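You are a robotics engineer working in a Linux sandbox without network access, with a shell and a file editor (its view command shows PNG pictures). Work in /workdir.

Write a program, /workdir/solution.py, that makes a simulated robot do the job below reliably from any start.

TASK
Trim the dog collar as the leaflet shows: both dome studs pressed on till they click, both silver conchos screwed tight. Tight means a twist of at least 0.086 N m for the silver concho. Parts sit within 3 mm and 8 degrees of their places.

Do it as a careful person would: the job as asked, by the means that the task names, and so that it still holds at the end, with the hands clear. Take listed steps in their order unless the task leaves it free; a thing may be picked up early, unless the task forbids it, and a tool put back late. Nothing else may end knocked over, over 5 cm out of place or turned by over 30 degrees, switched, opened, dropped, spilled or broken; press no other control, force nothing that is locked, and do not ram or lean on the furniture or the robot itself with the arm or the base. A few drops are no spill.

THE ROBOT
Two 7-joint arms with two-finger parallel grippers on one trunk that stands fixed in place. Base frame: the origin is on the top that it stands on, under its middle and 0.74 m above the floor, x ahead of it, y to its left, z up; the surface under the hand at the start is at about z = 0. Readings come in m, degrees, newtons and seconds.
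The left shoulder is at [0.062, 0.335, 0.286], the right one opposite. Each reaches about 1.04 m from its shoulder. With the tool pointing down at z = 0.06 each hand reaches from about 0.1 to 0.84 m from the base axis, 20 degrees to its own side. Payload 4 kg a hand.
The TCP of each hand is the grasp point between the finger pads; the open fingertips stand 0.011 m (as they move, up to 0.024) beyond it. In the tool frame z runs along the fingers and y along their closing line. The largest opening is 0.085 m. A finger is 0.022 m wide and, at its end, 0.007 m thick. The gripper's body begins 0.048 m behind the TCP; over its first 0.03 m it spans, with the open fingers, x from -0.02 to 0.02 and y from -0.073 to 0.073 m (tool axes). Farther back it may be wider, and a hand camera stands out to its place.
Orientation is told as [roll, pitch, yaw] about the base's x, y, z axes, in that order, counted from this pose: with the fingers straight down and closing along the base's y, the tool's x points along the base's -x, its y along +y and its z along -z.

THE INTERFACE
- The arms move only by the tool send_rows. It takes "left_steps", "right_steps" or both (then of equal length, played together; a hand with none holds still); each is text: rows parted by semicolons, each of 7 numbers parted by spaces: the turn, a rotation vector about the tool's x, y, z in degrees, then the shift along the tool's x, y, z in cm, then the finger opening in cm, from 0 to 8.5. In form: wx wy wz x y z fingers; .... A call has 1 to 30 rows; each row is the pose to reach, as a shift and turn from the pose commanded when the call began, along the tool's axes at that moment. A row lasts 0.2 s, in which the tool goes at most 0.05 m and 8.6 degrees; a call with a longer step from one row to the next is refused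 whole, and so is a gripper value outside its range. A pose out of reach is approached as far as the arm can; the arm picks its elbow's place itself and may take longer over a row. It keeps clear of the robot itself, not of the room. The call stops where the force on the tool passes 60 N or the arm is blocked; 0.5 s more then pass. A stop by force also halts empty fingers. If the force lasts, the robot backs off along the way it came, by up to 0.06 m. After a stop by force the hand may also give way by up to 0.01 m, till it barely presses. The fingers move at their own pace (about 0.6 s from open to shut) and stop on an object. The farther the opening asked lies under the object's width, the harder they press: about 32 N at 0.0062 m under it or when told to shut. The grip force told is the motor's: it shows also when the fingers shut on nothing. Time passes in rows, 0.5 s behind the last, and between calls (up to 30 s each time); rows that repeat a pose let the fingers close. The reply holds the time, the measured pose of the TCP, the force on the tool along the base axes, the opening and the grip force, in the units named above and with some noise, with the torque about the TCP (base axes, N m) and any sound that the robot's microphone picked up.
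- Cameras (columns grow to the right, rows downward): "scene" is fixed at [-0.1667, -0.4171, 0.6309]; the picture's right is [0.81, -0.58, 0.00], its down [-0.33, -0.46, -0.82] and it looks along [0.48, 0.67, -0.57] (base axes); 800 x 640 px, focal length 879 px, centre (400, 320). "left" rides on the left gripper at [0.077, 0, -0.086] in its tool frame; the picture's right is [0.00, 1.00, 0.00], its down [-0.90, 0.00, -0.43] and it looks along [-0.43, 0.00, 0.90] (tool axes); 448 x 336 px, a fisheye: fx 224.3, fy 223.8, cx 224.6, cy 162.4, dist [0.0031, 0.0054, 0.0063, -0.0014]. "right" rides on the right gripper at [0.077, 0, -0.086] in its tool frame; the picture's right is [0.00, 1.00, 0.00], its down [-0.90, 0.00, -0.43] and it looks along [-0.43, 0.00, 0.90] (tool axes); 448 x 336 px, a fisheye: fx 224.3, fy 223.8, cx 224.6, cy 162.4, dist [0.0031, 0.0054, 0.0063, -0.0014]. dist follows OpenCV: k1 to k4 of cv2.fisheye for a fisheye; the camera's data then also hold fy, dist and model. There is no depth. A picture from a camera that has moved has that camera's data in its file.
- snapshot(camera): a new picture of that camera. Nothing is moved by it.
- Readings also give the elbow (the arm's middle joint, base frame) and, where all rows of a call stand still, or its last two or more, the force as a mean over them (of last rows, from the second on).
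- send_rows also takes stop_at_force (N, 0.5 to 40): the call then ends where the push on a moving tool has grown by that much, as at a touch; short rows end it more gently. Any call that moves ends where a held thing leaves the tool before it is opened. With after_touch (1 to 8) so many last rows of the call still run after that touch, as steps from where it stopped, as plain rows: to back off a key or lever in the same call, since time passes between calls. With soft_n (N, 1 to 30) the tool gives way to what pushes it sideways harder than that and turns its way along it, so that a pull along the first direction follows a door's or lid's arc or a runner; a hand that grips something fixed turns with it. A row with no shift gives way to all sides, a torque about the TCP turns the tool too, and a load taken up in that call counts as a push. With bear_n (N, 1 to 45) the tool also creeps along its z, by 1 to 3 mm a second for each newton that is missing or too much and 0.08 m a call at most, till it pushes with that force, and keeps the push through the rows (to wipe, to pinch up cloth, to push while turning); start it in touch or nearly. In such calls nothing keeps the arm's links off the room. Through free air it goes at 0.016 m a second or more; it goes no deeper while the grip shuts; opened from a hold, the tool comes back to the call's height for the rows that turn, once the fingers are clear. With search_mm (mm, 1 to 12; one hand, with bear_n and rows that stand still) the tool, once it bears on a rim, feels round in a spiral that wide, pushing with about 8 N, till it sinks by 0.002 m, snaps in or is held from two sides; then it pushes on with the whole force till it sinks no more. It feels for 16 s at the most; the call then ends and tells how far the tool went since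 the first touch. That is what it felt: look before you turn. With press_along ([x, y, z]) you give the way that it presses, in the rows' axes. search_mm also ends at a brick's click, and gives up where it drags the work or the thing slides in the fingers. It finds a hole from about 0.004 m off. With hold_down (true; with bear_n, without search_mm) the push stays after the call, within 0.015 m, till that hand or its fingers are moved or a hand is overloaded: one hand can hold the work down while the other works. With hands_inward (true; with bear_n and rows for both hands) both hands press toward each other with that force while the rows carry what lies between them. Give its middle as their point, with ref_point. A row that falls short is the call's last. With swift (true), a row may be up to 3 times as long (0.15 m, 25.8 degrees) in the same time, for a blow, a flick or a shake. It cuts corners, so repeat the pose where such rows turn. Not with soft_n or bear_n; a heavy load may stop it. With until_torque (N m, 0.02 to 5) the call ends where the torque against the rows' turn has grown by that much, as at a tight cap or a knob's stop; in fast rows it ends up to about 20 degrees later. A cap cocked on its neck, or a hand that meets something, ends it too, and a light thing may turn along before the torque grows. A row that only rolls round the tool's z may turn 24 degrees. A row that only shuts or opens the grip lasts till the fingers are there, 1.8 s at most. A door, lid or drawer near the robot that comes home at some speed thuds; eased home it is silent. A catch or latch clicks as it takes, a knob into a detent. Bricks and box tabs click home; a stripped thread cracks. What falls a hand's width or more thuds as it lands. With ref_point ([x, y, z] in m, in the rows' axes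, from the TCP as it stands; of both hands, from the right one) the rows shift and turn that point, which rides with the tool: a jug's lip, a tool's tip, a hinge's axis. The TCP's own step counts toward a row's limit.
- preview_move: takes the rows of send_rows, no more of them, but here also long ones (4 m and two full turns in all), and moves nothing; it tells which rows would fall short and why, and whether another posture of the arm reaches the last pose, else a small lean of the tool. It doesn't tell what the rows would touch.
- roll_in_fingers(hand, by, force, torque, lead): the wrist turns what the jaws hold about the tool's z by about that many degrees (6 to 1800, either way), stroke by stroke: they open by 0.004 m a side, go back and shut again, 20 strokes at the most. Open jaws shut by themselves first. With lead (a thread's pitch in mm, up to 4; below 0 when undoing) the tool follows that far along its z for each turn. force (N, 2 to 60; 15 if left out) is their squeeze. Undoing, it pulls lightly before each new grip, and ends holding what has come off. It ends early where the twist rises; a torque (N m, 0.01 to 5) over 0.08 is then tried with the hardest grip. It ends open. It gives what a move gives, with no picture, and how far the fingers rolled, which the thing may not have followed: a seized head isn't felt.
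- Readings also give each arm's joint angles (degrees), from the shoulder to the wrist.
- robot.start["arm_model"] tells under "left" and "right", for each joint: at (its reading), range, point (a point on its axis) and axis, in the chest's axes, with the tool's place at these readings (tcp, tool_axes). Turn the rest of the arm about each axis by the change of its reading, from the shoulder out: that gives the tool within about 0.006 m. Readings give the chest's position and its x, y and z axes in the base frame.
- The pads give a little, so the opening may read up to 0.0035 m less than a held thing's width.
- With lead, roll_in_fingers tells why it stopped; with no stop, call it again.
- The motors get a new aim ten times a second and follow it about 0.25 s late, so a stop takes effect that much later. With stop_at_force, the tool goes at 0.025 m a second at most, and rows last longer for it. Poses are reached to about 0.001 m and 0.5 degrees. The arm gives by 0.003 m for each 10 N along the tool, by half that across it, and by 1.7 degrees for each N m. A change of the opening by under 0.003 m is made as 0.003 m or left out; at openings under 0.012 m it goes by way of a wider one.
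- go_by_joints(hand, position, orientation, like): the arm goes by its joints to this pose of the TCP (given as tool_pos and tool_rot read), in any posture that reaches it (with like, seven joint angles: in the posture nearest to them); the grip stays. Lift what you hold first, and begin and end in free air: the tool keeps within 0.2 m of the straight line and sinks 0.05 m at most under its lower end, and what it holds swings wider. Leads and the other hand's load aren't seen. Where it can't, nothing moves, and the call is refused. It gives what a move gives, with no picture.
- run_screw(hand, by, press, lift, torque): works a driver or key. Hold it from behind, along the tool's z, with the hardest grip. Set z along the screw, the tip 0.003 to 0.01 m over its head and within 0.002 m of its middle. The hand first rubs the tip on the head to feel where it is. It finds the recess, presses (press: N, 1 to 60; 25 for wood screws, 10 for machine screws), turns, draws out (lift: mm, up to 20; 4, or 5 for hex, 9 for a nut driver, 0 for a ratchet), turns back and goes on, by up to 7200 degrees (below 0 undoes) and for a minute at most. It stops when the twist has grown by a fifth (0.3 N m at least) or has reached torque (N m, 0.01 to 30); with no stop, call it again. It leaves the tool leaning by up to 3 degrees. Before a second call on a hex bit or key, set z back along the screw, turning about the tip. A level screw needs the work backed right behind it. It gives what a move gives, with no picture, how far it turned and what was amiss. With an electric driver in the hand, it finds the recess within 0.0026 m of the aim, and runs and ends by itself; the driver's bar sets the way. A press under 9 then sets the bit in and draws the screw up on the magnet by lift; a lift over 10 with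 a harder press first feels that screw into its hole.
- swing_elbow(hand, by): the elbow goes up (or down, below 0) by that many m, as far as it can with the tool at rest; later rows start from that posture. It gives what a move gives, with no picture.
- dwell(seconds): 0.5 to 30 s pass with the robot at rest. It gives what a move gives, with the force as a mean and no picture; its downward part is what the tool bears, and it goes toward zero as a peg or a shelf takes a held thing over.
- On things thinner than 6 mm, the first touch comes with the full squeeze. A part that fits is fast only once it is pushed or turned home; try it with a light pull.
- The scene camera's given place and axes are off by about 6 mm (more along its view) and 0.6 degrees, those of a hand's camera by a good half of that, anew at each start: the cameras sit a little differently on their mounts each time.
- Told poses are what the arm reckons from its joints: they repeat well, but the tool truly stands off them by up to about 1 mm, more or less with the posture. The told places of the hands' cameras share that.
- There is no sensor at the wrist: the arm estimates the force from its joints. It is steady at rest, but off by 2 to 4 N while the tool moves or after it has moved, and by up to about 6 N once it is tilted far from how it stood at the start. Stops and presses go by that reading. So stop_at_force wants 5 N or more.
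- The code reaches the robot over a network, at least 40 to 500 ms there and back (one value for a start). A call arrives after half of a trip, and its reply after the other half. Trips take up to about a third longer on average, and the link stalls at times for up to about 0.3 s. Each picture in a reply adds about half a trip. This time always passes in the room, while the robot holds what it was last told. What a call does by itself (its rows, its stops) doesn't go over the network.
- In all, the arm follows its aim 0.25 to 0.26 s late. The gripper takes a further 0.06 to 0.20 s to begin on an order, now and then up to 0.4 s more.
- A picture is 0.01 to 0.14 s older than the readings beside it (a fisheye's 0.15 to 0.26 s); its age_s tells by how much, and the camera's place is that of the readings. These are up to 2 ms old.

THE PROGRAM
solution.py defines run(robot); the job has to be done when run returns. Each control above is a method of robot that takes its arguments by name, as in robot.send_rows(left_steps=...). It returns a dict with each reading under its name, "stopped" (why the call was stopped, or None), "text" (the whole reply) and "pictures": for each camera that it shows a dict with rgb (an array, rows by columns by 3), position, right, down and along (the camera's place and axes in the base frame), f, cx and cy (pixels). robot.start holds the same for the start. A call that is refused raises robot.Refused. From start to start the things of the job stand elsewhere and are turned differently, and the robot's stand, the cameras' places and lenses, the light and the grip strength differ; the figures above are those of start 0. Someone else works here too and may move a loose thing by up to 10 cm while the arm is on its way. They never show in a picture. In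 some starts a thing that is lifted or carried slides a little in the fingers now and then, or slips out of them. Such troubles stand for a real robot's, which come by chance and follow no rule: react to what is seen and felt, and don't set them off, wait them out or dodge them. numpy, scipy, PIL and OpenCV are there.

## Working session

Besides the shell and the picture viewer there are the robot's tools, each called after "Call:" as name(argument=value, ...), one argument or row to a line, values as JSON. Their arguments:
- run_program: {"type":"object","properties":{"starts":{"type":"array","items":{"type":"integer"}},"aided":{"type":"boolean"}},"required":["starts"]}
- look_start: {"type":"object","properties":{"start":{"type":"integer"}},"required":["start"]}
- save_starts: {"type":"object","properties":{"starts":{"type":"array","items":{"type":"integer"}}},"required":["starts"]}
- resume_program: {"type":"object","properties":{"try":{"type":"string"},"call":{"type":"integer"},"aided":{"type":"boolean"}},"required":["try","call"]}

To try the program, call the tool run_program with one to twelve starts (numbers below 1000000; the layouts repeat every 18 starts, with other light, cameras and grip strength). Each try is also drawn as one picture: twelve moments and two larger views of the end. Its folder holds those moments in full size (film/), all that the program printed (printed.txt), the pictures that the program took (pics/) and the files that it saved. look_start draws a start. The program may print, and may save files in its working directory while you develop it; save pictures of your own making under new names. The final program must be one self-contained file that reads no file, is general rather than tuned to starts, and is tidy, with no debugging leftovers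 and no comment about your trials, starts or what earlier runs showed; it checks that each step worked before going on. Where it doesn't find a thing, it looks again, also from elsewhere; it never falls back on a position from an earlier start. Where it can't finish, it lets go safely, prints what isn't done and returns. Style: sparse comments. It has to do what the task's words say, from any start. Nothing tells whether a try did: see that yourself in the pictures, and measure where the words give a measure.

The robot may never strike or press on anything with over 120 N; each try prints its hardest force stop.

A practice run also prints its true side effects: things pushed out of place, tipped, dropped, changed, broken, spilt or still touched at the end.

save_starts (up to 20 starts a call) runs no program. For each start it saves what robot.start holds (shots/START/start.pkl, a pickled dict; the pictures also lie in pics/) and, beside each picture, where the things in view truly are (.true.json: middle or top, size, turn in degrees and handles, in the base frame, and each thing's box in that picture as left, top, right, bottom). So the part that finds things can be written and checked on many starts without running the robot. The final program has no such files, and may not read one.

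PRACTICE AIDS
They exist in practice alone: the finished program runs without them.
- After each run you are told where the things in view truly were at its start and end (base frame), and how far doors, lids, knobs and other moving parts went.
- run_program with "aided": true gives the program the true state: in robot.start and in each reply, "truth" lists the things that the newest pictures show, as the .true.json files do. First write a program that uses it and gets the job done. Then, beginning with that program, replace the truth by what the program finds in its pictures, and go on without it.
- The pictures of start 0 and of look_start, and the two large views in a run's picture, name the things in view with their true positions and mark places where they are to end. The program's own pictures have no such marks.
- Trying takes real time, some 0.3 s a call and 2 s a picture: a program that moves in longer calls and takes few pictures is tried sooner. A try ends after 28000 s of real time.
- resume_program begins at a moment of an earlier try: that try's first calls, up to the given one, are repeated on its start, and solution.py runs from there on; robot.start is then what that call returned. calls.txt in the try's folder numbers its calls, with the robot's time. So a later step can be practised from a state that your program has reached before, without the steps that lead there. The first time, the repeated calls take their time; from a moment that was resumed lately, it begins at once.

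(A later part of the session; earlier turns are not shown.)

```bash
cd /workdir && cat src/b_vision.py
```

```text
ANY, BRIGHT, DARK, TEAL = None, np.float32([1, 1, 1]) / 3, np.float32([-1, -1, -1]) / 3, np.float32([-0.6, 0.6, 0])


def soft(x, edge, width):
    return np.clip((x - edge) / width + 0.5, 0.0, 1.0)


def placed(points, pose):
    """Points of a thing that lies at pose = (x, y, z, yaw)."""
    c, s, _ = heading(pose[3])
    return np.asarray(points) @ np.array([[c, s, 0], [-s, c, 0], [0, 0, 1]]) + pose[:3]


def sample(image, uv):
    uv = uv.astype(np.float32)
    return cv2.remap(image, uv[..., 0], uv[..., 1], cv2.INTER_LINEAR)


class View:
    """A picture of a hand's fisheye camera."""

    def __init__(self, picture, arm):
        self.told_place = picture["position"] + arm.offset
        u, _, vt = np.linalg.svd(np.array([picture[k] for k in ("right", "down", "along")], float).T)
        self.told_axes = u @ vt
        self.focal = np.array([picture["f"], picture["fy"]])
        self.centre = np.array([picture["cx"], picture["cy"]])
        self.dist = np.array(picture["dist"])
        self.tool_pos, self.tool_axes = arm.pos, arm.axes
        self.correct(arm.mount)
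        rgb = cv2.GaussianBlur(np.asarray(picture["rgb"], np.float32), (0, 0), 0.6)
        self.clear = self.unhidden(rgb.shape, arm.width)
        tone = np.log(rgb + 8.0)
        seen = tone[self.clear > 0]
        self.tone = tone - np.median(seen[seen[:, 2] >= np.median(seen[:, 2])], axis=0)
        fine, coarse = (cv2.GaussianBlur(self.tone.mean(-1), (0, 0), s) for s in (0.8, 2.5))
        self.busy = cv2.GaussianBlur(cv2.dilate(abs(fine - coarse), np.ones((5, 5), np.uint8)), (0, 0), 1.0)
        ring = [np.roll(fine, np.round(4.5 * heading(a)[:2]).astype(int), (0, 1)) for a in range(0, 360, 30)]
        self.pit = cv2.dilate(np.sort(ring, axis=0)[3] - fine, np.ones((3, 3), np.uint8))
        blue, square = cv2.GaussianBlur(self.tone[..., 2], (0, 0), 0.8), np.ones((7, 7), np.uint8)
        self.glint = soft(cv2.morphologyEx(blue, cv2.MORPH_TOPHAT, square), 0.16, 0.16) * cv2.erode(self.clear, square)

    def correct(self, mount):
        self.place = self.told_place + self.told_axes @ mount[:3]
        self.axes = self.told_axes @ Rotation.from_rotvec(mount[3:]).as_matrix()

    def project(self, points):
        q = (np.asarray(points) - self.place) @ self.axes
        r = np.hypot(q[..., 0], q[..., 1]) + 1e-12
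        t = np.arctan2(r, q[..., 2])
        k, t2 = self.dist, t * t
        bent = t * (1 + t2 * (k[0] + t2 * (k[1] + t2 * (k[2] + t2 * k[3]))))
        return q[..., :2] * (bent / r)[..., None] * self.focal + self.centre

    def unhidden(self, shape, width):
        """Mask of the pixels that neither the gripper nor the lens rim covers."""
        mask = np.zeros(shape[:2], np.uint8)
        cv2.circle(mask, tuple(int(c) for c in self.centre), int(1.07 * self.focal[0]), 1, -1)
        mask[:3], mask[:, :3], mask[:, -3:] = 0, 0, 0
        w, tip = width / 2, finger_reach(width)
        pad = [(0.012, w, w + 0.010, tip + MM), (0.012, w, w + 0.016, tip - 0.040)]
        link = [(0.014, w + 0.002, w + 0.024, tip - 0.033), (0.014, 0.008, 0.08, -0.075)]
        body = [(0.016, 0.0, 0.02, -0.052), (0.016, 0.0, 0.02, -0.085)]
        for piece in (pad, link, body):
            for side in (-1, 1):
                corners = [(a, side * y, z) for x, y0, y1, z in piece for a in (-x, x) for y in (y0, y1)]
                uv = self.project(np.array(corners) @ self.tool_axes.T + self.tool_pos)
                cv2.fillConvexPoly(mask, cv2.convexHull(np.round(uv).astype(np.int32)), 0)
        return mask.astype(np.float32)

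    def hide(self, corners):
        """Leave out what a convex solid covers."""
        cover = np.zeros(self.clear.shape, np.uint8)
        cv2.fillConvexPoly(cover, cv2.convexHull(np.round(self.project(corners)).astype(np.int32)), 1)
        self.clear = self.clear * (1 - cv2.dilate(cover, np.ones((9, 9), np.uint8)))

    def plan(self, grid):
        """Colour classes at these points of the room."""
        uv = self.project(grid)
        tone, seen = sample(self.tone, uv), sample(self.clear, uv) > 0.99
        light = tone.mean(-1)
        red, yellow = tone[..., 0] - tone[..., 1], tone[..., 1] - tone[..., 2]
        golden = soft(yellow - 1.2 * red, 0.24, 0.16) * soft(yellow, 0.33, 0.15) * soft(red, -0.1, 0.1)
        leather = soft(red - yellow, 0.08, 0.08) * soft(red, 0.13, 0.08) * soft(-light, 0.3, 0.3)
        grey = soft(-np.hypot(red, yellow), -0.22, 0.12) * soft(light, -1.2, 0.3)
        classes = dict(
            seen=np.ones_like(light), brass=golden, leather=leather, teal=soft(-red, 0.3, 0.2),
            wood=soft(red + yellow, 0.28, 0.15) * soft(red, 0.11, 0.08) * (1 - golden) * (1 - leather),
            grey=grey, bench=grey * soft(-sample(self.busy, uv), -0.06, 0.06),
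            silver=5 * grey * soft(light, -0.15, 0.3) * sample(self.glint, uv))
        return {name: (layer * seen).astype(np.float32) for name, layer in classes.items()}

    def outline(self, corners):
        """Points on the silhouette of a convex solid and their outward normals in the picture."""
        rays = corners - self.place
        flat = (rays[:, :2] / -rays[:, 2:]).astype(np.float32)
        hull = cv2.convexHull(flat, clockwise=False, returnPoints=False)[:, 0]
        ring, flat = corners[np.r_[hull, hull[0]]], flat[np.r_[hull, hull[0]]]
        run = np.r_[0, np.cumsum(np.linalg.norm(np.diff(flat, axis=0), axis=1))]
        count = int(np.clip(run[-1] * self.focal[0] / 2.5, 12, 160))
        marks = (np.arange(count) + 0.5) / count * run[-1]
        along = lambda s: np.stack([np.interp(s, run, c, period=run[-1]) for c in ring.T], -1)
        tangent = self.project(along(marks + 0.002)) - self.project(along(marks - 0.002))
        tangent /= np.linalg.norm(tangent, axis=1, keepdims=True) + 1e-9
        return along(marks), tangent[:, ::-1] * [-1, 1]

    def contrast(self, uv, normals, tint):
        """Strength of an edge across the normals, for an inside of this tint."""
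        step = sample(self.tone, uv - 0.8 * normals) - sample(self.tone, uv + 0.8 * normals)
        strength = np.linalg.norm(step, axis=-1) / 1.5 if tint is ANY else step @ tint
        return strength * (sample(self.clear, uv) > 0.99)

    def edges(self, points, normals, tint, search):
        """Shift an outline by up to search pixels to where it fits; then find each point's edge."""
        uv = self.project(points)
        if search:
            span = np.arange(-search, search + 0.1, 1.0)
            shifts = np.stack(np.meshgrid(span, span), -1).reshape(-1, 2)
            shifts = shifts[np.linalg.norm(shifts, axis=1) <= search + 0.5]
            strength = self.contrast(uv + shifts[:, None], normals, tint)
            score = np.sqrt(np.clip(strength, 0, 0.6) + 0.01).mean(1)
            uv = uv + shifts[np.argmax(score - 0.01 * (shifts ** 2).sum(1) / search ** 2)]
        steps = np.arange(-2.5, 2.6, 0.5)
        strength = self.contrast(uv[:, None] + steps[:, None] * normals[:, None], normals[:, None], tint)
        peak = np.argmax(strength * np.exp(-steps ** 2 / 12), axis=1).clip(1, len(steps) - 2)
        rows = np.arange(len(uv))
        a, b, c = (strength[rows, peak + k] for k in (-1, 0, 1))
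        fine = (0.5 * (a - c) / np.minimum(a - 2 * b + c, -1e-6)).clip(-1, 1)
        good = (b > 0.05) & (abs(peak - 5) < 4) & (a != 0) & (c != 0)
        return uv + (steps[peak] + 0.5 * fine)[:, None] * normals, good, sample(self.clear, uv[None])[0] > 0.99


def turned(profile, x=0.0):
    """A solid of revolution from (radius, height) pairs in mm."""
    return np.array([r * heading(a) + [x, 0, z] for r, z in profile for a in range(0, 360, 10)]) * MM


def slab(x0, x1, half, z0, z1, round_=0.5):
    """A box with rounded corners, in mm."""
    rim = [heading(a) * round_ + [x1 - round_ if abs(a) < 90 else x0 + round_, np.sign(a) * (half - round_), 0]
           for a in np.arange(-175, 180, 10)]
    return np.array([p + z * UP for p in rim for z in (z0, z1)]) * MM


@dataclass(eq=False)
class Kind:
    """A sort of part, in mm; the heights of its face, its wall and the gripping fingertips count from its foot."""
    name: str
    colour: str
    size: tuple
    width: float
    face: float
    wall: float
    tips: float
    post_top: float
    seat: float
    solid: np.ndarray
    rim: np.ndarray = None
    tint: np.ndarray = ANY

    def __post_init__(self):
        self.rim = self.solid if self.rim is None else self.rim
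        self.height = self.solid[:, 2].max() / MM
        self.domed = bool(self.height > 5)


STRAP_TOP, BOARD_TOP, PEDESTAL_TOP = 4.3, 8.0, 17.0
BRASS_POST, STEEL_POST = 27.0, 76.0
PLATE = Kind("plate", "brass", (72, 22), 22.0, 2.4, 2.4, -2.8, 12.0, 4.6, slab(-36, 36, 11, 0, 2.4, 3.5))
STUD = Kind("stud", "brass", (11, 11), 13.0, 5.0, 5.5, 0.7, 12.0, 7.4,
            turned([(6.3, 0), (6.3, 5.5), (5.4, 7.8), (3.2, 9.4), (0.5, 10)]))
ROSETTE = Kind("rosette", "teal", (29, 29), 36.0, 4.0, 4.0, -2.8, 13.0, 4.5, turned([(17.2, 0), (17.2, 4)]), tint=TEAL)
CONCHO = Kind("concho", "silver", (19, 19), 22.5, 10.0, 5.3, 0.7, 13.0, 8.5,
              turned([(12.9, 0), (12.9, 5.3), (3, 11)]), rim=turned([(12.9, 5.3)]))
KINDS = (PLATE, STUD, ROSETTE, CONCHO)

BUCKLE = slab(-216, -120, 23, 0, 11)
BARE_COLLAR = {"strap": (slab(-183, 209, 16, 0, STRAP_TOP, 15), DARK)}
BARE_COLLAR.update({("rivet", x): (turned([(4.3, 9.0)], x), BRIGHT) for x in (-167, -149)})
BARE_COLLAR.update({("post", x): (turned([(2, STRAP_TOP), (2, 11.3), (1.2, 12.3)], x), BRIGHT)
                    for x in (-STEEL_POST, -BRASS_POST, BRASS_POST, STEEL_POST)})
BOARD = {"board": (slab(-222.5, 222.5, 30, 0, BOARD_TOP), ANY)}
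BOARD_PLACES = np.array([-192.5, -127.5, -74.5, 2.5, 79.5, 135.5, 197.5]) * MM
BOARD_SOLIDS = [BOARD["board"][0]] + [slab(x - 2.5, x + 2.5, 13, 0, PEDESTAL_TOP) for x in (-15.5, 20.5)]
BOARD_SOLIDS += [turned([(r, PEDESTAL_TOP)], x / MM) for x, r in zip(BOARD_PLACES, (10, 10, 5, 0, 5, 10, 10)) if r]
COLLAR_STENCIL = [("leather", -183, 209, 14, 2.0), ("leather", -210, 235, 27, -1.0),
                  ("leather", -183, 209, 20, 1.0), ("seen", -183, 209, 14, -0.5),
                  ("brass", -40, 66, 11, 2.0), ("teal", -94, 120, 14, 2.0)]
BOARD_STENCIL = [("wood", -222, 222, 28, 2.0), ("wood", -245, 245, 46, -1.0),
                 ("wood", -226, 226, 34, 1.0), ("seen", -222, 222, 28, -0.5)]


class Fit:
    """Edge points of a thing's solids in one picture, and the pose that explains them."""

    def __init__(self, view, solids, pose):
        self.view, self.solids, self.pose = view, solids, np.array(pose, float)

    def observe(self, search, names=None):
        self.support, self.found = {}, []
        for name, (corners, tint) in self.solids.items():
            if names and name not in names:
                continue
            points, normals = self.view.outline(placed(corners, self.pose))
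            uv, good, seen = self.view.edges(points, normals, tint, search)
            if seen.sum() < 8 or seen.mean() < 0.2:
                continue
            self.support[name] = good.sum() / seen.sum()
            if good.sum() >= max(7, 0.4 * seen.sum()):
                local = placed(points - self.pose[:3], [0, 0, 0, -self.pose[3]])
                closed = max(0.0, 1 - 2.5 * np.linalg.norm(normals[good].mean(0)))
                self.found.append((local[good], normals[good], uv[good], closed))
        return self

    def misses(self, pose):
        """Pixel errors; blur makes a shape look larger or smaller, so that part is left out."""
        errors = [np.zeros(1)]
        for local, normals, uv, closed in self.found:
            error = ((self.view.project(placed(local, pose)) - uv) * normals).sum(1)
            errors.append((error - closed * error.mean()) * min(1.0, np.sqrt(40 / len(error))))
        return np.concatenate(errors)

    def refine(self, searches, spread, names=None):
        """Observe and solve in turn; spread is how far it may be off along, across, up and in yaw."""
        for search in searches:
            start = self.observe(search, names).pose
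            moved = lambda x: np.r_[placed((x * spread)[:3], start), start[3] + x[3] * spread[3]]
            cost = lambda x: np.r_[self.misses(moved(x)), 0.5 * x]
            self.pose = moved(least_squares(cost, np.zeros(4), loss="soft_l1", f_scale=0.5).x)
        return self

    def slide(self, span):
        """Shift the pose along the strap to where the things on it fit best."""
        steps = np.arange(-span, span, 0.5 * MM)[:, None, None] * heading(self.pose[3])
        score = -0.03 * np.linspace(-1, 1, len(steps)) ** 2
        for name, (corners, tint) in self.solids.items():
            if name != "strap":
                points, normals = self.view.outline(placed(corners, self.pose))
                strength = self.view.contrast(self.view.project(points + steps), normals, tint)
                score += np.sqrt(np.clip(strength, 0, 0.6) + 0.01).mean(1)
        self.pose[:3] += steps[np.argmax(score), 0]
        return self

    def quality(self):
        return np.mean(list(self.support.values())) if self.support else 0.0


def fit_strap(view, pose):
    return Fit(view, BARE_COLLAR, pose).refine((8, 2), [0.0, 3 * MM, 0.2 * MM, 2.0], ["strap"])


def fit_collar(view, solids, pose, height=0.5 * MM):
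    fit = Fit(view, solids, pose).refine((8, 2), [0.0, 3 * MM, height / 3, 2.0], ["strap"])
    return fit.slide(0.015).refine((1.5 + height / MM, 2, 0), [2 * MM, 2 * MM, height, 1.0])


def fit_part(view, kind, pose, search=6):
    fit = Fit(view, {"rim": (kind.rim, kind.tint)}, pose)
    return fit.refine((search, 2, 0), [10 * MM, 10 * MM, 0.0, 5.0 * (kind is PLATE)])


def floor_grid(middle, half, z, pixel):
    x, y = (np.arange(-round(h / pixel), round(h / pixel) + 1) * pixel for h in half)
    x, y = np.meshgrid(x + middle[0], y + middle[1], indexing="ij")
    return np.stack([x, y, np.full_like(x, z)], -1)


def distance(grid, a, b=None):
    """From each cell to a point, or to the stretch between two points, in plan."""
    offsets, run = grid[..., :2] - a[:2], np.zeros(2) if b is None else b[:2] - a[:2]
    share = np.clip(offsets @ run / (run @ run + 1e-12), 0, 1)
    return np.linalg.norm(offsets - share[..., None] * run, axis=-1)


def heights(grid, solids):
    relief, pixel = np.zeros(grid.shape[:2], np.float32), grid[1, 0, 0] - grid[0, 0, 0]
    for corners in sorted(solids, key=lambda c: c[:, 2].max()):
        cells = np.round((corners - grid[0, 0])[:, [1, 0]] / pixel).astype(np.int32, order="C")
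        cv2.fillConvexPoly(relief, cv2.convexHull(cells), float(corners[:, 2].max()))
    return relief


def merged(views, grid, power=6):
    """Colour classes from several pictures, the steepest view weighing most."""
    total, weights = {}, 1e-12
    for view in views:
        layers = view.plan(grid)
        rays = grid - view.place
        weight = layers["seen"] * (rays[..., 2] ** 2 / (rays ** 2).sum(-1)) ** power
        weights = weights + weight
        for name, layer in layers.items():
            total[name] = total.get(name, 0) + weight * layer
    return {name: (layer / weights).astype(np.float32) for name, layer in total.items()}


def match(layers, grid, stencil, yaw):
    """How well a stencil of (class, x0, x1, half width, weight) boxes in mm fits at each cell."""
    pixel = grid[1, 0, 0] - grid[0, 0, 0]
    size = max(np.hypot(max(-x0, x1), half) for _, x0, x1, half, _ in stencil) * MM
    cells = floor_grid((0, 0), (size, size), 0.0, pixel)
    _, x0, x1, half, weight = stencil[0]
    ideal = weight * (x1 - x0) * 2 * half * (MM / pixel) ** 2
    u, v = cells @ heading(yaw), abs(cells @ heading(yaw + 90))
    kernels = {}
    for name, x0, x1, half, weight in stencil:
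        box = soft(u, x0 * MM, pixel) * soft(-u, -x1 * MM, pixel) * soft(-v, -half * MM, pixel)
        kernels[name] = kernels.get(name, 0) + weight * box
    return sum(cv2.filter2D(layers[name], -1, k, borderType=cv2.BORDER_CONSTANT) for name, k in kernels.items()) / ideal


def scan(layers, grid, stencil, yaws, allowed=True):
    """Score and pose of the best match."""
    best = (-np.inf, None)
    for yaw in yaws:
        score = match(layers, grid, stencil, yaw) * allowed
        cell = np.unravel_index(np.argmax(score), score.shape)
        if score[cell] > best[0]:
            best = (score[cell], np.r_[grid[cell], yaw])
    return best


def find_bar(views, stencil, z):
    """A long thing anywhere on the bench; its yaw lies between -180 and 0."""
    middle, yaws = (0.3, 0.15), np.arange(-180, 0, 4)
    for half, pixel in (((0.35, 0.65), 4 * MM), ((0.26, 0.26), 2 * MM)):
        grid = floor_grid(middle, half, z * MM, pixel)
        score, pose = scan(merged(views, grid), grid, stencil, yaws)
        middle, yaws = pose[:2], pose[3] + np.arange(-3, 3.1, 0.5)
    return score, pose * [1, 1, 0, 1]


def part_stencil(kind):
    a, b = np.array(kind.size) / 2
    inner, outer = (0.2 * b + 1, 0.6 * b + 5)
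    return [(kind.colour, -a, a, b, 1.0), (kind.colour, -a - outer, a + outer, b + outer, -0.5),
            (kind.colour, -a - inner, a + inner, b + inner, 0.5)]


def sweep(view, kind, guess, cells, fill):
    """The cell at which a round part's outline and colour fit best."""
    points, normals = view.outline(placed(kind.rim, guess))
    shifts = (cells - guess[:3]) * [1, 1, 0]
    strength = view.contrast(view.project(points + shifts[:, None]), normals, kind.tint)
    score = np.sqrt(np.clip(strength, 0, 0.25)).mean(1) * fill
    return 2 * score.max(), guess + np.r_[shifts[np.argmax(score)], 0]


def measure_part(view, kind, guess, radius):
    """The pose of a part near a guess, or None."""
    grid = floor_grid(guess, (radius + 0.06,) * 2, guess[2] + kind.face * MM, MM)
    layers, near = view.plan(grid), distance(grid, guess) < radius
    yaws = guess[3] + np.arange(-30, 31, 3) if kind is PLATE else [guess[3]]
    score, pose = scan(layers, grid, part_stencil(kind), yaws, near)
    if kind is CONCHO or (kind is STUD and score < 0.4):
        half = 0.35 * kind.width
        fill = match(layers, grid, [("grey" if kind is CONCHO else "brass", -half, half, half, 1.0)], 0.0)
        score, pose = sweep(view, kind, guess, grid[near], fill[near])
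    fit = fit_part(view, kind, np.r_[at(pose, guess[2]), pose[3]], 3)
    note("part", kind.name, score, [round(float(v), 2) for v in fit.support.values()], fit.pose, fit.pose - guess)  #D
    return fit.pose if score > 0.4 and fit.quality() > 0.6 else None


@dataclass(eq=False)
class Part:
    """A loose part at pose, then tilted about its middle toward the heading way."""
    kind: Kind
    pose: np.ndarray
    tilt: float = 0.0
    way: float = 0.0
    on_peg: bool = False

    def turn(self):
        return Rotation.from_rotvec(np.radians(self.tilt) * heading(self.way + 90)).as_matrix()

    def corners(self):
        return self.locate(self.kind.solid)

    def locate(self, points):
        middle = self.kind.height / 2 * MM * UP
        return placed(points - middle, [0, 0, 0, self.pose[3]]) @ self.turn().T + self.pose[:3] + middle


def likeness(views, part, shifts):
    """How well the part's outline, the hole in its foot and its glints fit the pictures at each shift."""
    kind, total = part.kind, 0.0
    corners, foot = part.corners(), part.locate(np.zeros(3))
    middle = corners.mean(0)
    for view in views:
        points, normals = view.outline(corners)
        moves = (view.project(middle + shifts) - view.project(middle))[:, None]
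        uv = view.project(points) + moves
        total += np.sqrt(np.clip(view.contrast(uv, normals, kind.tint), 0, 0.3)).mean(1)
        facing = part.turn()[:, 2] @ (foot - view.place) / np.linalg.norm(foot - view.place)
        if kind.domed and 0.35 < facing < 0.95:
            total += 0.3 * (np.clip(sample(view.pit, view.project(foot) + moves)[:, 0], 0.1, 0.7) - 0.3)
        if kind is CONCHO:
            haze = cv2.blur(view.glint, (5, 5))
            total += (0.1 * sample(haze, uv - 7 * normals) - sample(haze, uv + 3 * normals)).mean(1)
    above_bench = corners[:, 2].min() + shifts[:, 2] > -MM
    return (total / len(views) + 0.02 * (part.tilt % 180 == 0) * kind.domed) * above_bench


def find_lie(views, kind, guess, radius):
    """Score and pose of a part that may lie any way up."""
    def best(pose, lies, half, step):
        shifts = np.stack(np.meshgrid(*(np.arange(-h, h + 0.01, step) for h in half)), -1).reshape(-1, 3) * MM
        found = []
        for lie in lies:
            scores = likeness(views, Part(kind, pose, *lie), shifts)
            found.append((scores.max(), Part(kind, pose + np.r_[shifts[np.argmax(scores)], 0], *lie)))
        return sorted(found, key=lambda pair: -pair[0])

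    flat = [(0, 0), (180, 0)][:1 + kind.domed]
    tilted = [(tilt, way) for tilt in ((28, 90, 118) if kind.domed else (10, 22)) for way in range(0, 360, 30)]
    start, half = np.r_[at(guess, 0.0095), guess[3]], (radius / MM, radius / MM, 10)
    fine = []
    for _, part in best(start, flat, half, 1.25) + best(start, tilted, half, 1.25)[:5]:
        near = [(part.tilt + a, part.way + b) for a in (-5, 0, 5) for b in (-15, -7, 0, 7, 15)]
        fine += best(part.pose, near if part.tilt % 180 else [(part.tilt, 0)], (1.2, 1.2, 1.2), 0.4)[:1]
    note("lies", [(round(float(s), 3), p.tilt, p.way) for s, p in fine[:5]])  #D
    return max(fine, key=lambda pair: pair[0])


def calibrate(views, things, mount):
    """Poses of (solids, pose) things seen from many sides, and the camera's mount if not yet known."""
    free = not mount.any()
    spread = np.r_[[5 * MM * free] * 3, [0.007 * free] * 3, [10 * MM, 10 * MM, 0.0, 2.0] * len(things)]
    poses = lambda x: (x * spread)[6:].reshape(-1, 4) + [pose for _, pose in things]
    x = np.zeros(len(spread))

    def cost(x):
        for view in views:
            view.correct(mount + (x * spread)[:6])
        now = poses(x)
        return np.concatenate([0.3 * x] + [fit.misses(now[k]) for k, fit in fits])

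    for search in (12, 8, 3, 0):
        fits = [(k, Fit(view, things[k][0], pose).observe(search))
                for view in views for k, pose in enumerate(poses(x))]
        x = least_squares(cost, x, loss="soft_l1", f_scale=0.4, max_nfev=12).x
        error = np.median(abs(cost(x)))
    return mount + (x * spread)[:6], poses(x), error
```

```bash
cd /workdir && ls runs | tail -20 && cat dev/sum.py dev/strokes.py src/dbg.py src/t_twist.py src/t_off.py && python3 dev/sum.py 039 'screwed|probe concho|TROUBLE'
```

```text
034_start11
034_start12
035_start7
036_start7
037_start11
037_start12
037_start14
037_start15
037_start17
038_start14
038_start4
038_start9
039_start200
039_start201
039_start202
039_start203
039_start204
039_start205
039_start206
039_start207
import sys,glob,re,os
for d in sorted(glob.glob(f'/workdir/runs/{sys.argv[1]}*')):
    if not os.path.exists(d+'/notes.txt'): continue
    L=open(d+'/notes.txt').read().split('\n')
    pat=sys.argv[2] if len(sys.argv)>2 else 'TROUBLE|screwed|slid|shift'
    print('==',os.path.basename(d))
    for l in L:
        if re.search(pat,l): print('  ',l[:190])
import sys,glob,re,numpy as np
allf=[];allt=[]
for d in sorted(sum([glob.glob(f'/workdir/runs/{p}*') for p in sys.argv[1:]],[])):
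    try: L=open(d+'/notes.txt').read().split('\n')
    except: continue
    S=[]
    for l in L:
        m=re.search(r'stroke (-?[\d.]+) (-?\d+) g(\d+) F(-?\d+) TRUE\[(.*?)\] y(-?\d+)',l)
        if m: S.append((float(m[1]),int(m[2]),int(m[3]),int(m[4]),int(m[6]),float(m[5].split()[2])))
        m=re.search(r'screwed (\[.*?\])(.*)',l)
        if m and S:
            n=len(eval(m[1])); free,fin=S[:-n],S[-n:]
            ys=[s[4] for s in S]; dy=[(a-b+90)%360-90 for a,b in zip(ys,ys[1:])]
            cmd=sum(s[1] for s in free[1:]); 
            print(d[-11:],f"free n{len(free)} mean {np.mean([s[0] for s in free]):.3f} sd {np.std([s[0] for s in free]):.3f} | fin mean {np.mean([s[0] for s in fin]):.3f} g{np.median([s[2] for s in fin]):.0f} total {free[0][1]+sum(dy)} slipfree {cmd-sum(dy[:len(free)-1])} creep {dy[-n:]}",m[2])
            allf+=[s[0] for s in free[:-1]]; allt+=[s[0] for s in fin[1:] if s[2]<24]
            S=[]
print(np.mean(allf),np.std(allf),len(allf),np.mean(allt),np.std(allt),len(allt))

# ---- development logging ----
import pickle as _pk, time as _time
LOG=[]; CALLS=[]; TRUTH={}
class Spy:
    def __init__(s,r): s.r=r; s.start=r.start; s.Refused=r.Refused; s.n=0; s.tag=''; s.truth=r.start.get('truth'); s.t=0
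    def __getattr__(s,name):
        f=getattr(s.r,name)
        def g(**kw):
            rep=f(**kw); s.n+=1
            if 'truth' in rep: s.truth=rep['truth']
            if rep.get('time_s'): s.t=rep['time_s']
            CALLS.append((s.n,name,s.tag,kw,{k:v for k,v in rep.items() if k!='pictures'}))
            return rep
        return g
_look=Arm.look
def _l(self):
    pic=self.robot.snapshot(camera=self.side)["pictures"][self.side]
    LOG.append(dict(tag=self.robot.tag,n=self.robot.n,pic=pic,pos=self.pos,axes=self.axes,width=self.width,mount=self.mount.copy(),offset=self.offset.copy(),truth=self.robot.truth,side=self.side))
    return View(pic,self)
Arm.look=_l
def dump():
    _pk.dump(LOG,open('views.pkl','wb')); _pk.dump(CALLS,open('calls.pkl','wb'))
ROBOT=[]
def _f(v):
    if isinstance(v,np.ndarray):
        w=v*1e3
        if len(v)==4: w[3]=v[3]
        return '['+' '.join(f'{x:.2f}'.rstrip('0').rstrip('.') if abs(x)<10 else f'{x:.1f}' for x in w)+']'
    if isinstance(v,(float,np.floating)): return f'{v:.4f}' if abs(v)<.1 else f'{v:.2f}'
    return str(v)
_NOTES=open('notes.txt','w')
def note(*a):
    r=ROBOT[0]; print(f'#{r.n} v{len(LOG)-1} t{r.t:.0f}',*[_f(v) for v in a],file=_NOTES,flush=True)
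def tr(name,p,arm=None):
    T=[t for t in ROBOT[0].truth or [] if t['name'].endswith(name)]
    if not T: return ''
    t=min(T,key=lambda t:np.linalg.norm(np.array(t['centre'][:2])-p[:2]))
    d=np.array([*t['centre'][:2],t['foot_top_z'][0]])-p[:3]*[1,1,arm is not None]
    if arm: d=arm.axes.T@d
    return f"TRUE{_f(d)} y{t['yaw']:.0f} tilt{t['tilt']}"

def run(robot):
    robot = Spy(robot); ROBOT.append(robot)
    robot.start=dict(robot.start); robot.start['arm_model']=ARM_MODEL
    arm = Arm(robot, "right"); arm.shift_heights(0.43e-3,[])
    place=np.array([0.2320,0.1849,(CONCHO.seat+1.4)*MM+finger_reach(CONCHO.width*MM)])
    arm.fingers(LOOSE_GRIP); arm.lower(-.012); arm.trust_reading(1.0); arm.go(place+.008*UP,gain=1.0); arm.go(place+.008*UP)
    arm.look()
    def T(name): 
        t=min([t for t in robot.truth if t['name'].endswith(name)],key=lambda t:np.linalg.norm(np.array(t['centre'][:2])-place[:2]))
        return t['yaw']
    def stroke(yaw,turn,squeeze,bear,limit,step,up=0):
        top=place+up*UP; down=top-bear*UP
        arc = lambda a, b, s=22: [tool_axes(c) for c in np.linspace(a, b, int(abs(a - b) / s) + 2)]
        arm.play([(top, axes, LOOSE_GRIP) for axes in arc(yaw + wrap(arm.yaw - yaw), yaw) + [tool_axes(yaw)]]
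                 + [(pos, tool_axes(yaw), squeeze) for pos in (top, top, down, down)])
        arm.play([(down, axes, squeeze) for axes in arc(yaw, yaw - turn, step)[1:]], until_torque=limit)
        out=int(wrap(yaw-arm.yaw)) if arm.stopped else '-'
        arm.fingers(LOOSE_GRIP)
        return out
    rng=np.random.default_rng(0)
    for step in (4,20):
      for limit in (.05,.1,.15,.2,.3):
        print('air',step,limit,[stroke(-48-rng.uniform(0,50),60,.0,0,limit,step,.014) for i in range(5)])
    arm.go(place+.014*UP,opening=LOOSE_GRIP); arm.go(place)
    for limit in (.1,.15,.2):
        print('rosette',limit,[stroke(-48-rng.uniform(0,50),60,.028,4.5*MM,limit,4) for i in range(4)],T('concho'),T('collar'))
    for limit in (.1,.15,.2,.3,.4):
        print('firm',limit,[(stroke(-48-rng.uniform(0,50),60,.0175,4.5*MM,limit,4),int(wrap(T('collar')-T('concho')+111))) for i in range(4)],T('collar'))
    for limit in (.2,.3,.4,.5):
        print('shut',limit,[(stroke(-48-rng.uniform(0,50),60,.0,4.5*MM,limit,4),int(wrap(T('collar')-T('concho')+111))) for i in range(4)],T('collar'),arm.heard)
    dump()

ORDER[:] = [(ROSETTE, STEEL_POST), (CONCHO, STEEL_POST), (ROSETTE, -STEEL_POST), (CONCHO, -STEEL_POST)]
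_fp = Job.find_post
DONE = set()
def fp(self, x, yaw):
    if self.hold.kind is CONCHO and x not in DONE:
        DONE.add(x)
        rng = np.random.default_rng(int(self.bench.collar[0] * 1e7))
        a = rng.uniform(0, 360); r = 1.8 if x > 0 else 2.8
        off = r * MM * heading(a)
        self.hold.foot = self.hold.foot + self.arm.axes.T @ off
        note('INJECT', r, wrap(a - yaw))
    _fp(self, x, yaw)
    note('after', tr(self.hold.kind.name, self.bench.on_collar(x)), tr('collar', self.bench.collar))
Job.find_post = fp
def st(self, x):
    arm, bench = self.arm, self.bench
    place = bench.on_collar(x, CONCHO.seat + 1.4) + finger_reach(CONCHO.width * MM) * UP
    middle = arm.azimuth(place) - 180
    yaws = [a for a in np.arange(middle + 60, middle - 100, -5) if bench.room(place, a) > 0]
    yaw, span = yaws[0], min(yaws[0] - yaws[-1], 120)
    bench.travel(at(place, LOOK_HEIGHT), yaw, 0.0, 0.036)
    arm.settle(place + 0.012 * UP, yaw, 0.0, 0.5 * MM)
    arm.lower(arm.pos[2] - place[2], step=3 * MM)
    for _ in range(6): self.stroke(place, yaw, span, LIGHT_GRIP)
    note('top', self.feel_top(CONCHO, x) * 1e3)
Job.screw_tight = st
== 039_start200
   #225 v38 t383 probe concho [0.08 0.12] depth 0.70 [-0.5 -2.7 5.6] ['heard: snap']
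   #307 v39 t589 screwed [0.38, 0.17, 0.04, 0.05, 0.23] -0.46
   #329 v43 t622 probe concho [0.1 -0.16] depth -1.40 [-0.3 -2.6 10.4] ['heard: snap']
   #411 v44 t831 screwed [0.31, 0.32, -0.09, 0.23, 0.14] -0.50
== 039_start201
   #222 v38 t364 probe concho [-0.02 0.08] depth 0.60 [-1.8 -1.3 7.1] ['heard: snap']
   #311 v39 t576 screwed [0.03, 0.09, 0.11, -0.08, 0.24, 0.16, 0.38] -0.58
   #333 v43 t608 probe concho [0.04 0.21] depth 1.20 [0.8 -0.4 4.8] ['heard: snap']
   #416 v44 t814 screwed [0.45, -0.07, 0.1, 0.06, 0.22] -0.54
== 039_start202
   #215 v38 t328 probe concho [0.06 0.1] depth 0.70 [-2.2 -1.7 4.3] ['heard: snap']
   #294 v39 t514 screwed [0.21, 0.25, 0.02, 0.11, 0.26] -0.54
   #317 v43 t546 probe concho [0.14 0.11] depth 0.60 [-0.4 -0.6 9.2] ['heard: snap']
   #397 v44 t734 screwed [0.34, 0.31, 0.09, 0.16, 0.22] -1.02
== 039_start203
   #214 v37 t408 TROUBLE the right arm fell short (stopped in row 5 (right hand): the held thing left the tool; the commanded pose is now the measured one)
   #270 v55 t523 probe concho [-0.19 -0.1] depth 1.10 [-0.3 -2.3 4.1] ['heard: snap']
   #352 v56 t745 screwed [0.24, -0.03, 0.24, 0.21, 0.23] -0.72
   #383 v64 t805 probe concho [-0.09 -0.15] depth 0.30 [-1.1 -2.3 5.6] ['heard: snap']
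   #465 v65 t1031 screwed [0.22, 0.01, 0.2, 0.0, 0.35] -0.50
== 039_start204
   #220 v38 t331 probe concho [0.2 -0.12] depth 0.50 [0.7 -1.8 3.2] ['heard: snap']
   #305 v39 t528 screwed [-0.07, 0.11, 0.15, 0.19, -0.1, 0.29] -0.74
   #327 v43 t557 probe concho [0.03 0.16] depth 0.70 [0.5 -0.7 4.5] ['heard: snap']
   #409 v44 t749 screwed [0.12, 0.23, 0.11, 0.08, 0.1] -0.54
== 039_start205
   #214 v38 t329 probe concho [0.18 0.06] depth 0.70 [-0.3 -1.3 5.6] ['heard: snap']
   #305 v39 t541 screwed [0.08, 0.02, 0.09, -0.04, 0.07, 0.14, 0.2, 0.29] -0.71
   #327 v43 t570 probe concho [0.07 -0.1] depth 0.70 [-0.6 -1 4] ['heard: snap']
   #439 v44 t828 screwed [0.11, 0.12, -0.12, -0.1, 0.07, 0.11, 0.13, 0.08, -0.04, -0.08, -0.28, 0.31, 0.17, 0.35, 0.26] -1.01
== 039_start206
   #261 v38 t481 probe concho [0.05 -0.1] depth 1.00 [0.1 -2.1 6.9] ['heard: snap']
   #356 v39 t724 screwed [0.13, 0.16, -0.03, -0.17, 0.02, 0.23, 0.23, 0.09, 0.17] -0.66
   #380 v43 t764 probe concho [0.13 0.15] depth 1.00 [0.6 -2.4 3.8] ['heard: snap']
   #493 v44 t1047 screwed [0.04, 0.04, 0.05, -0.18, -0.02, -0.04, 0.05, 0.1, 0.01, 0.04, 0.1, 0.13, -0.15, 0.33, 0.17, 0.39] -0.54
== 039_start207
   #219 v38 t362 probe concho [0.17 -0.12] depth 0.80 [1.5 -2.9 6.2] ['heard: snap']
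   #301 v39 t557 screwed [0.12, 0.16, 0.02, 0.35, 0.19] -0.56
   #324 v43 t590 probe concho [0.15 -0.04] depth -0.10 [-0.2 -2.3 6.8] ['heard: snap']
   #329 v44 t599 TROUBLE the concho is not on its place
   #418 v69 t765 probe concho [-0.14 -0.3] depth -0.70 [0.3 -2.8 11.2] ['heard: snap']
   #423 v70 t773 TROUBLE the concho is not on its place
   #507 v95 t929 probe concho [0.04 0.17] depth 0.0007 [0.4 -1.8 9] ['heard: snap']
   #512 v96 t938 TROUBLE the concho is not on its place
   #614 v107 t1182 screwed [0.18, 0.26, 0.19, 0.02, 0.12] -0.64
```

```bash
cd /workdir && grep stroke runs/039_start206/notes.txt | tail -20 | cut -c1-150; echo; grep stroke runs/039_start205/notes.txt | tail -18 | cut -c1-150; python3 dev/strokes.py 039; cat runs/039_start206/printed.txt; ls runs/039_start206
```

```text
#431 v44 t898 stroke -0.03 120 g18 F6 TRUE[-1 0.84 9] y-106 tilt0 ] y124 tilt0 ['heard: snap']
#434 v44 t906 stroke -0.02 120 g18 F7 TRUE[-1 0.84 9] y134 tilt0 ] y124 tilt0 ['heard: snap']
#437 v44 t916 stroke 0.03 120 g18 F6 TRUE[-1 0.84 9] y14 tilt0 ] y124 tilt0 ['heard: snap']
#440 v44 t924 stroke 0.01 120 g18 F6 TRUE[-1 0.84 8] y-105 tilt0 ] y124 tilt0 ['heard: snap']
#443 v44 t931 stroke 0.04 30 g19 F4 TRUE[-1 0.84 8] y-122 tilt0 ] y124 tilt0 ['heard: snap']
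#446 v44 t938 stroke 0.04 36 g18 F6 TRUE[-0 0.84 8] y-130 tilt0 ] y124 tilt0 ['heard: snap']
#449 v44 t945 stroke 0.05 42 g19 F4 TRUE[-1 -0.16 8] y-137 tilt0 ] y124 tilt0 ['heard: snap']
#452 v44 t952 stroke -0.18 48 g18 F4 TRUE[-1 0.84 8] y-140 tilt0 ] y124 tilt0 ['heard: snap']
#455 v44 t959 stroke -0.02 54 g19 F4 TRUE[-1 0.84 8] y-142 tilt0 ] y124 tilt0 ['heard: snap']
#458 v44 t965 stroke -0.04 30 g18 F6 TRUE[-1 0.84 8] y-144 tilt0 ] y124 tilt0 ['heard: snap']
#461 v44 t972 stroke 0.05 36 g18 F6 TRUE[-1 0.84 8] y-146 tilt0 ] y124 tilt0 ['heard: snap']
#464 v44 t979 stroke 0.10 42 g19 F5 TRUE[-1 0.84 8] y-146 tilt0 ] y124 tilt0 ['heard: snap']
#467 v44 t986 stroke 0.01 48 g18 F4 TRUE[-1 0.84 8] y-148 tilt0 ] y124 tilt0 ['heard: snap']
#470 v44 t992 stroke 0.04 54 g19 F8 TRUE[-1 -0.16 8] y-150 tilt0 ] y124 tilt0 ['heard: snap']
#473 v44 t1000 stroke 0.10 30 g35 F6 TRUE[-1 0.84 8] y-151 tilt0 ] y124 tilt0 ['heard: snap']
#476 v44 t1006 stroke 0.13 36 g36 F4 TRUE[-1 -0.16 8] y-152 tilt0 ] y124 tilt0 ['heard: snap']
#479 v44 t1013 stroke -0.15 42 g36 F6 TRUE[-1 0.84 8] y-153 tilt0 ] y124 tilt0 ['heard: snap']
#482 v44 t1020 stroke 0.33 47 g36 F5 TRUE[1 1.84 8] y-159 tilt0 ] y120 tilt0 ['heard: snap']
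#485 v44 t1028 stroke 0.17 54 g35 F5 TRUE[-1 -0.16 8] y-160 tilt0 ] y119 tilt0 ['heard: snap']
#488 v44 t1034 stroke 0.39 29 g36 F5 TRUE[-1 0.84 8] y-166 tilt0 ] y114 tilt0 ['heard: snap']

#383 v44 t710 stroke -0.08 120 g18 F8 TRUE[-0.26 0.25 9] y-10 tilt0 1] y90 tilt0 ['heard: snap']
#386 v44 t718 stroke -0.09 120 g18 F9 TRUE[-0.26 0.25 8] y-130 tilt0 1] y90 tilt0 ['heard: snap']
#389 v44 t724 stroke -0.01 12 g18 F9 TRUE[-0.26 0.25 8] y-142 tilt0 1] y90 tilt0 ['heard: snap']
#392 v44 t729 stroke 0.11 30 g16 F8 TRUE[-0.26 0.25 8] y-157 tilt0 1] y90 tilt0 ['heard: snap']
#395 v44 t735 stroke 0.12 36 g18 F9 TRUE[-0.26 0.25 8] y-174 tilt0 1] y89 tilt0 ['heard: snap']
#398 v44 t742 stroke -0.12 42 g18 F8 TRUE[0.74 0.25 8] y179 tilt0 1] y90 tilt0 ['heard: snap']
#401 v44 t748 stroke -0.10 48 g20 F8 TRUE[-0.26 0.25 8] y176 tilt0 1] y90 tilt0 ['heard: snap']
#404 v44 t755 stroke 0.07 54 g18 F8 TRUE[0.74 0.25 8] y174 tilt0 1] y90 tilt0 ['heard: snap']
#407 v44 t761 stroke 0.11 30 g17 F7 TRUE[-0.26 0.25 8] y173 tilt0 1] y90 tilt0 ['heard: snap']
#410 v44 t767 stroke 0.13 36 g19 F9 TRUE[-0.26 0.25 8] y172 tilt0 1] y89 tilt0 ['heard: snap']
#413 v44 t773 stroke 0.08 42 g18 F8 TRUE[0.74 0.25 8] y172 tilt0 1] y90 tilt0 ['heard: snap']
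#416 v44 t779 stroke -0.04 48 g20 F7 TRUE[-0.26 0.25 8] y169 tilt0 1] y89 tilt0 ['heard: snap']
#419 v44 t785 stroke -0.08 54 g18 F8 TRUE[-0.26 0.25 8] y166 tilt0 1] y89 tilt0 ['heard: snap']
#422 v44 t792 stroke -0.28 30 g36 F8 TRUE[-0.26 0.25 8] y164 tilt0 1] y89 tilt0 ['heard: snap']
#425 v44 t798 stroke 0.31 35 g36 F8 TRUE[-0.26 0.25 8] y163 tilt0 1] y89 tilt0 ['heard: snap']
#428 v44 t805 stroke 0.17 41 g36 F8 TRUE[-0.26 0.25 8] y161 tilt0 1] y89 tilt0 ['heard: snap']
#431 v44 t810 stroke 0.35 47 g35 F8 TRUE[-0.26 0.25 8] y160 tilt0 1] y89 tilt0 ['heard: snap']
#434 v44 t818 stroke 0.26 54 g36 F7 TRUE[-0.26 0.25 8] y158 tilt0 1] y89 tilt0 ['heard: snap']
39_start200 free n18 mean 0.017 sd 0.146 | fin mean 0.174 g18 total 2084 slipfree -8 creep [8, 7, 3, 4, 2]  -0.46
39_start200 free n18 mean 0.071 sd 0.093 | fin mean 0.182 g19 total 2078 slipfree 1 creep [12, 8, 1, 2, 3]  -0.50
39_start201 free n18 mean 0.045 sd 0.093 | fin mean 0.133 g20 total 2090 slipfree 2 creep [13, 9, 5, 5, 3, 2, 1]  -0.58
39_start201 free n18 mean 0.038 sd 0.123 | fin mean 0.152 g19 total 2082 slipfree 2 creep [14, 7, -1, 6, 5]  -0.54
39_start202 free n17 mean 0.021 sd 0.108 | fin mean 0.170 g18 total 2073 slipfree -11 creep [11, 1, 6, 2, 2]  -0.54
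39_start202 free n17 mean 0.025 sd 0.066 | fin mean 0.224 g19 total 2083 slipfree 1 creep [26, 9, 4, 0, 5]  -1.02
39_start203 free n18 mean 0.017 sd 0.093 | fin mean 0.178 g26 total 2080 slipfree 0 creep [15, 4, 4, 2, 2]  -0.72
39_start203 free n18 mean 0.036 sd 0.122 | fin mean 0.156 g25 total 2077 slipfree 1 creep [15, 2, 4, 3, 4]  -0.50
39_start204 free n18 mean 0.018 sd 0.203 | fin mean 0.095 g24 total 2083 slipfree 15 creep [17, 10, 8, 6, 2, 2]  -0.74
39_start204 free n18 mean -0.052 sd 0.159 | fin mean 0.128 g24 total 2090 slipfree 1 creep [16, 10, 4, 5, 3]  -0.54
39_start205 free n18 mean -0.046 sd 0.128 | fin mean 0.106 g19 total 2090 slipfree -5 creep [13, 7, 4, 3, 4, 0, 2, 2]  -0.71
39_start205 free n18 mean 0.053 sd 0.089 | fin mean 0.073 g19 total 2099 slipfree 13 creep [15, 17, 7, 3, 2, 1, 1, 0, 3, 3, 2, 1, 2, 1, 2]  -1.01
39_start206 free n18 mean 0.046 sd 0.076 | fin mean 0.092 g19 total 2076 slipfree 3 creep [14, 5, 3, 3, 2, 0, 0, 1, 1]  -0.66
39_start206 free n17 mean 0.010 sd 0.060 | fin mean 0.066 g19 total 2107 slipfree -6 creep [17, 8, 7, 3, 2, 2, 2, 0, 2, 2, 1, 1, 1, 6, 1, 6]  -0.54
39_start207 free n18 mean 0.039 sd 0.105 | fin mean 0.168 g19 total 2084 slipfree 5 creep [15, 8, 3, 6, 4]  -0.56
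39_start207 free n18 mean 0.047 sd 0.092 | fin mean 0.154 g18 total 2082 slipfree -1 creep [13, 5, 5, 5, 3]  -0.64
0.020111524163568775 0.11996121824182823 269 0.10228571428571429 0.12231308104989576 70
The collar is trimmed.
calls.pkl
calls.txt
film
film.png
notes.txt
pics
printed.txt
solution.py
views.pkl
```

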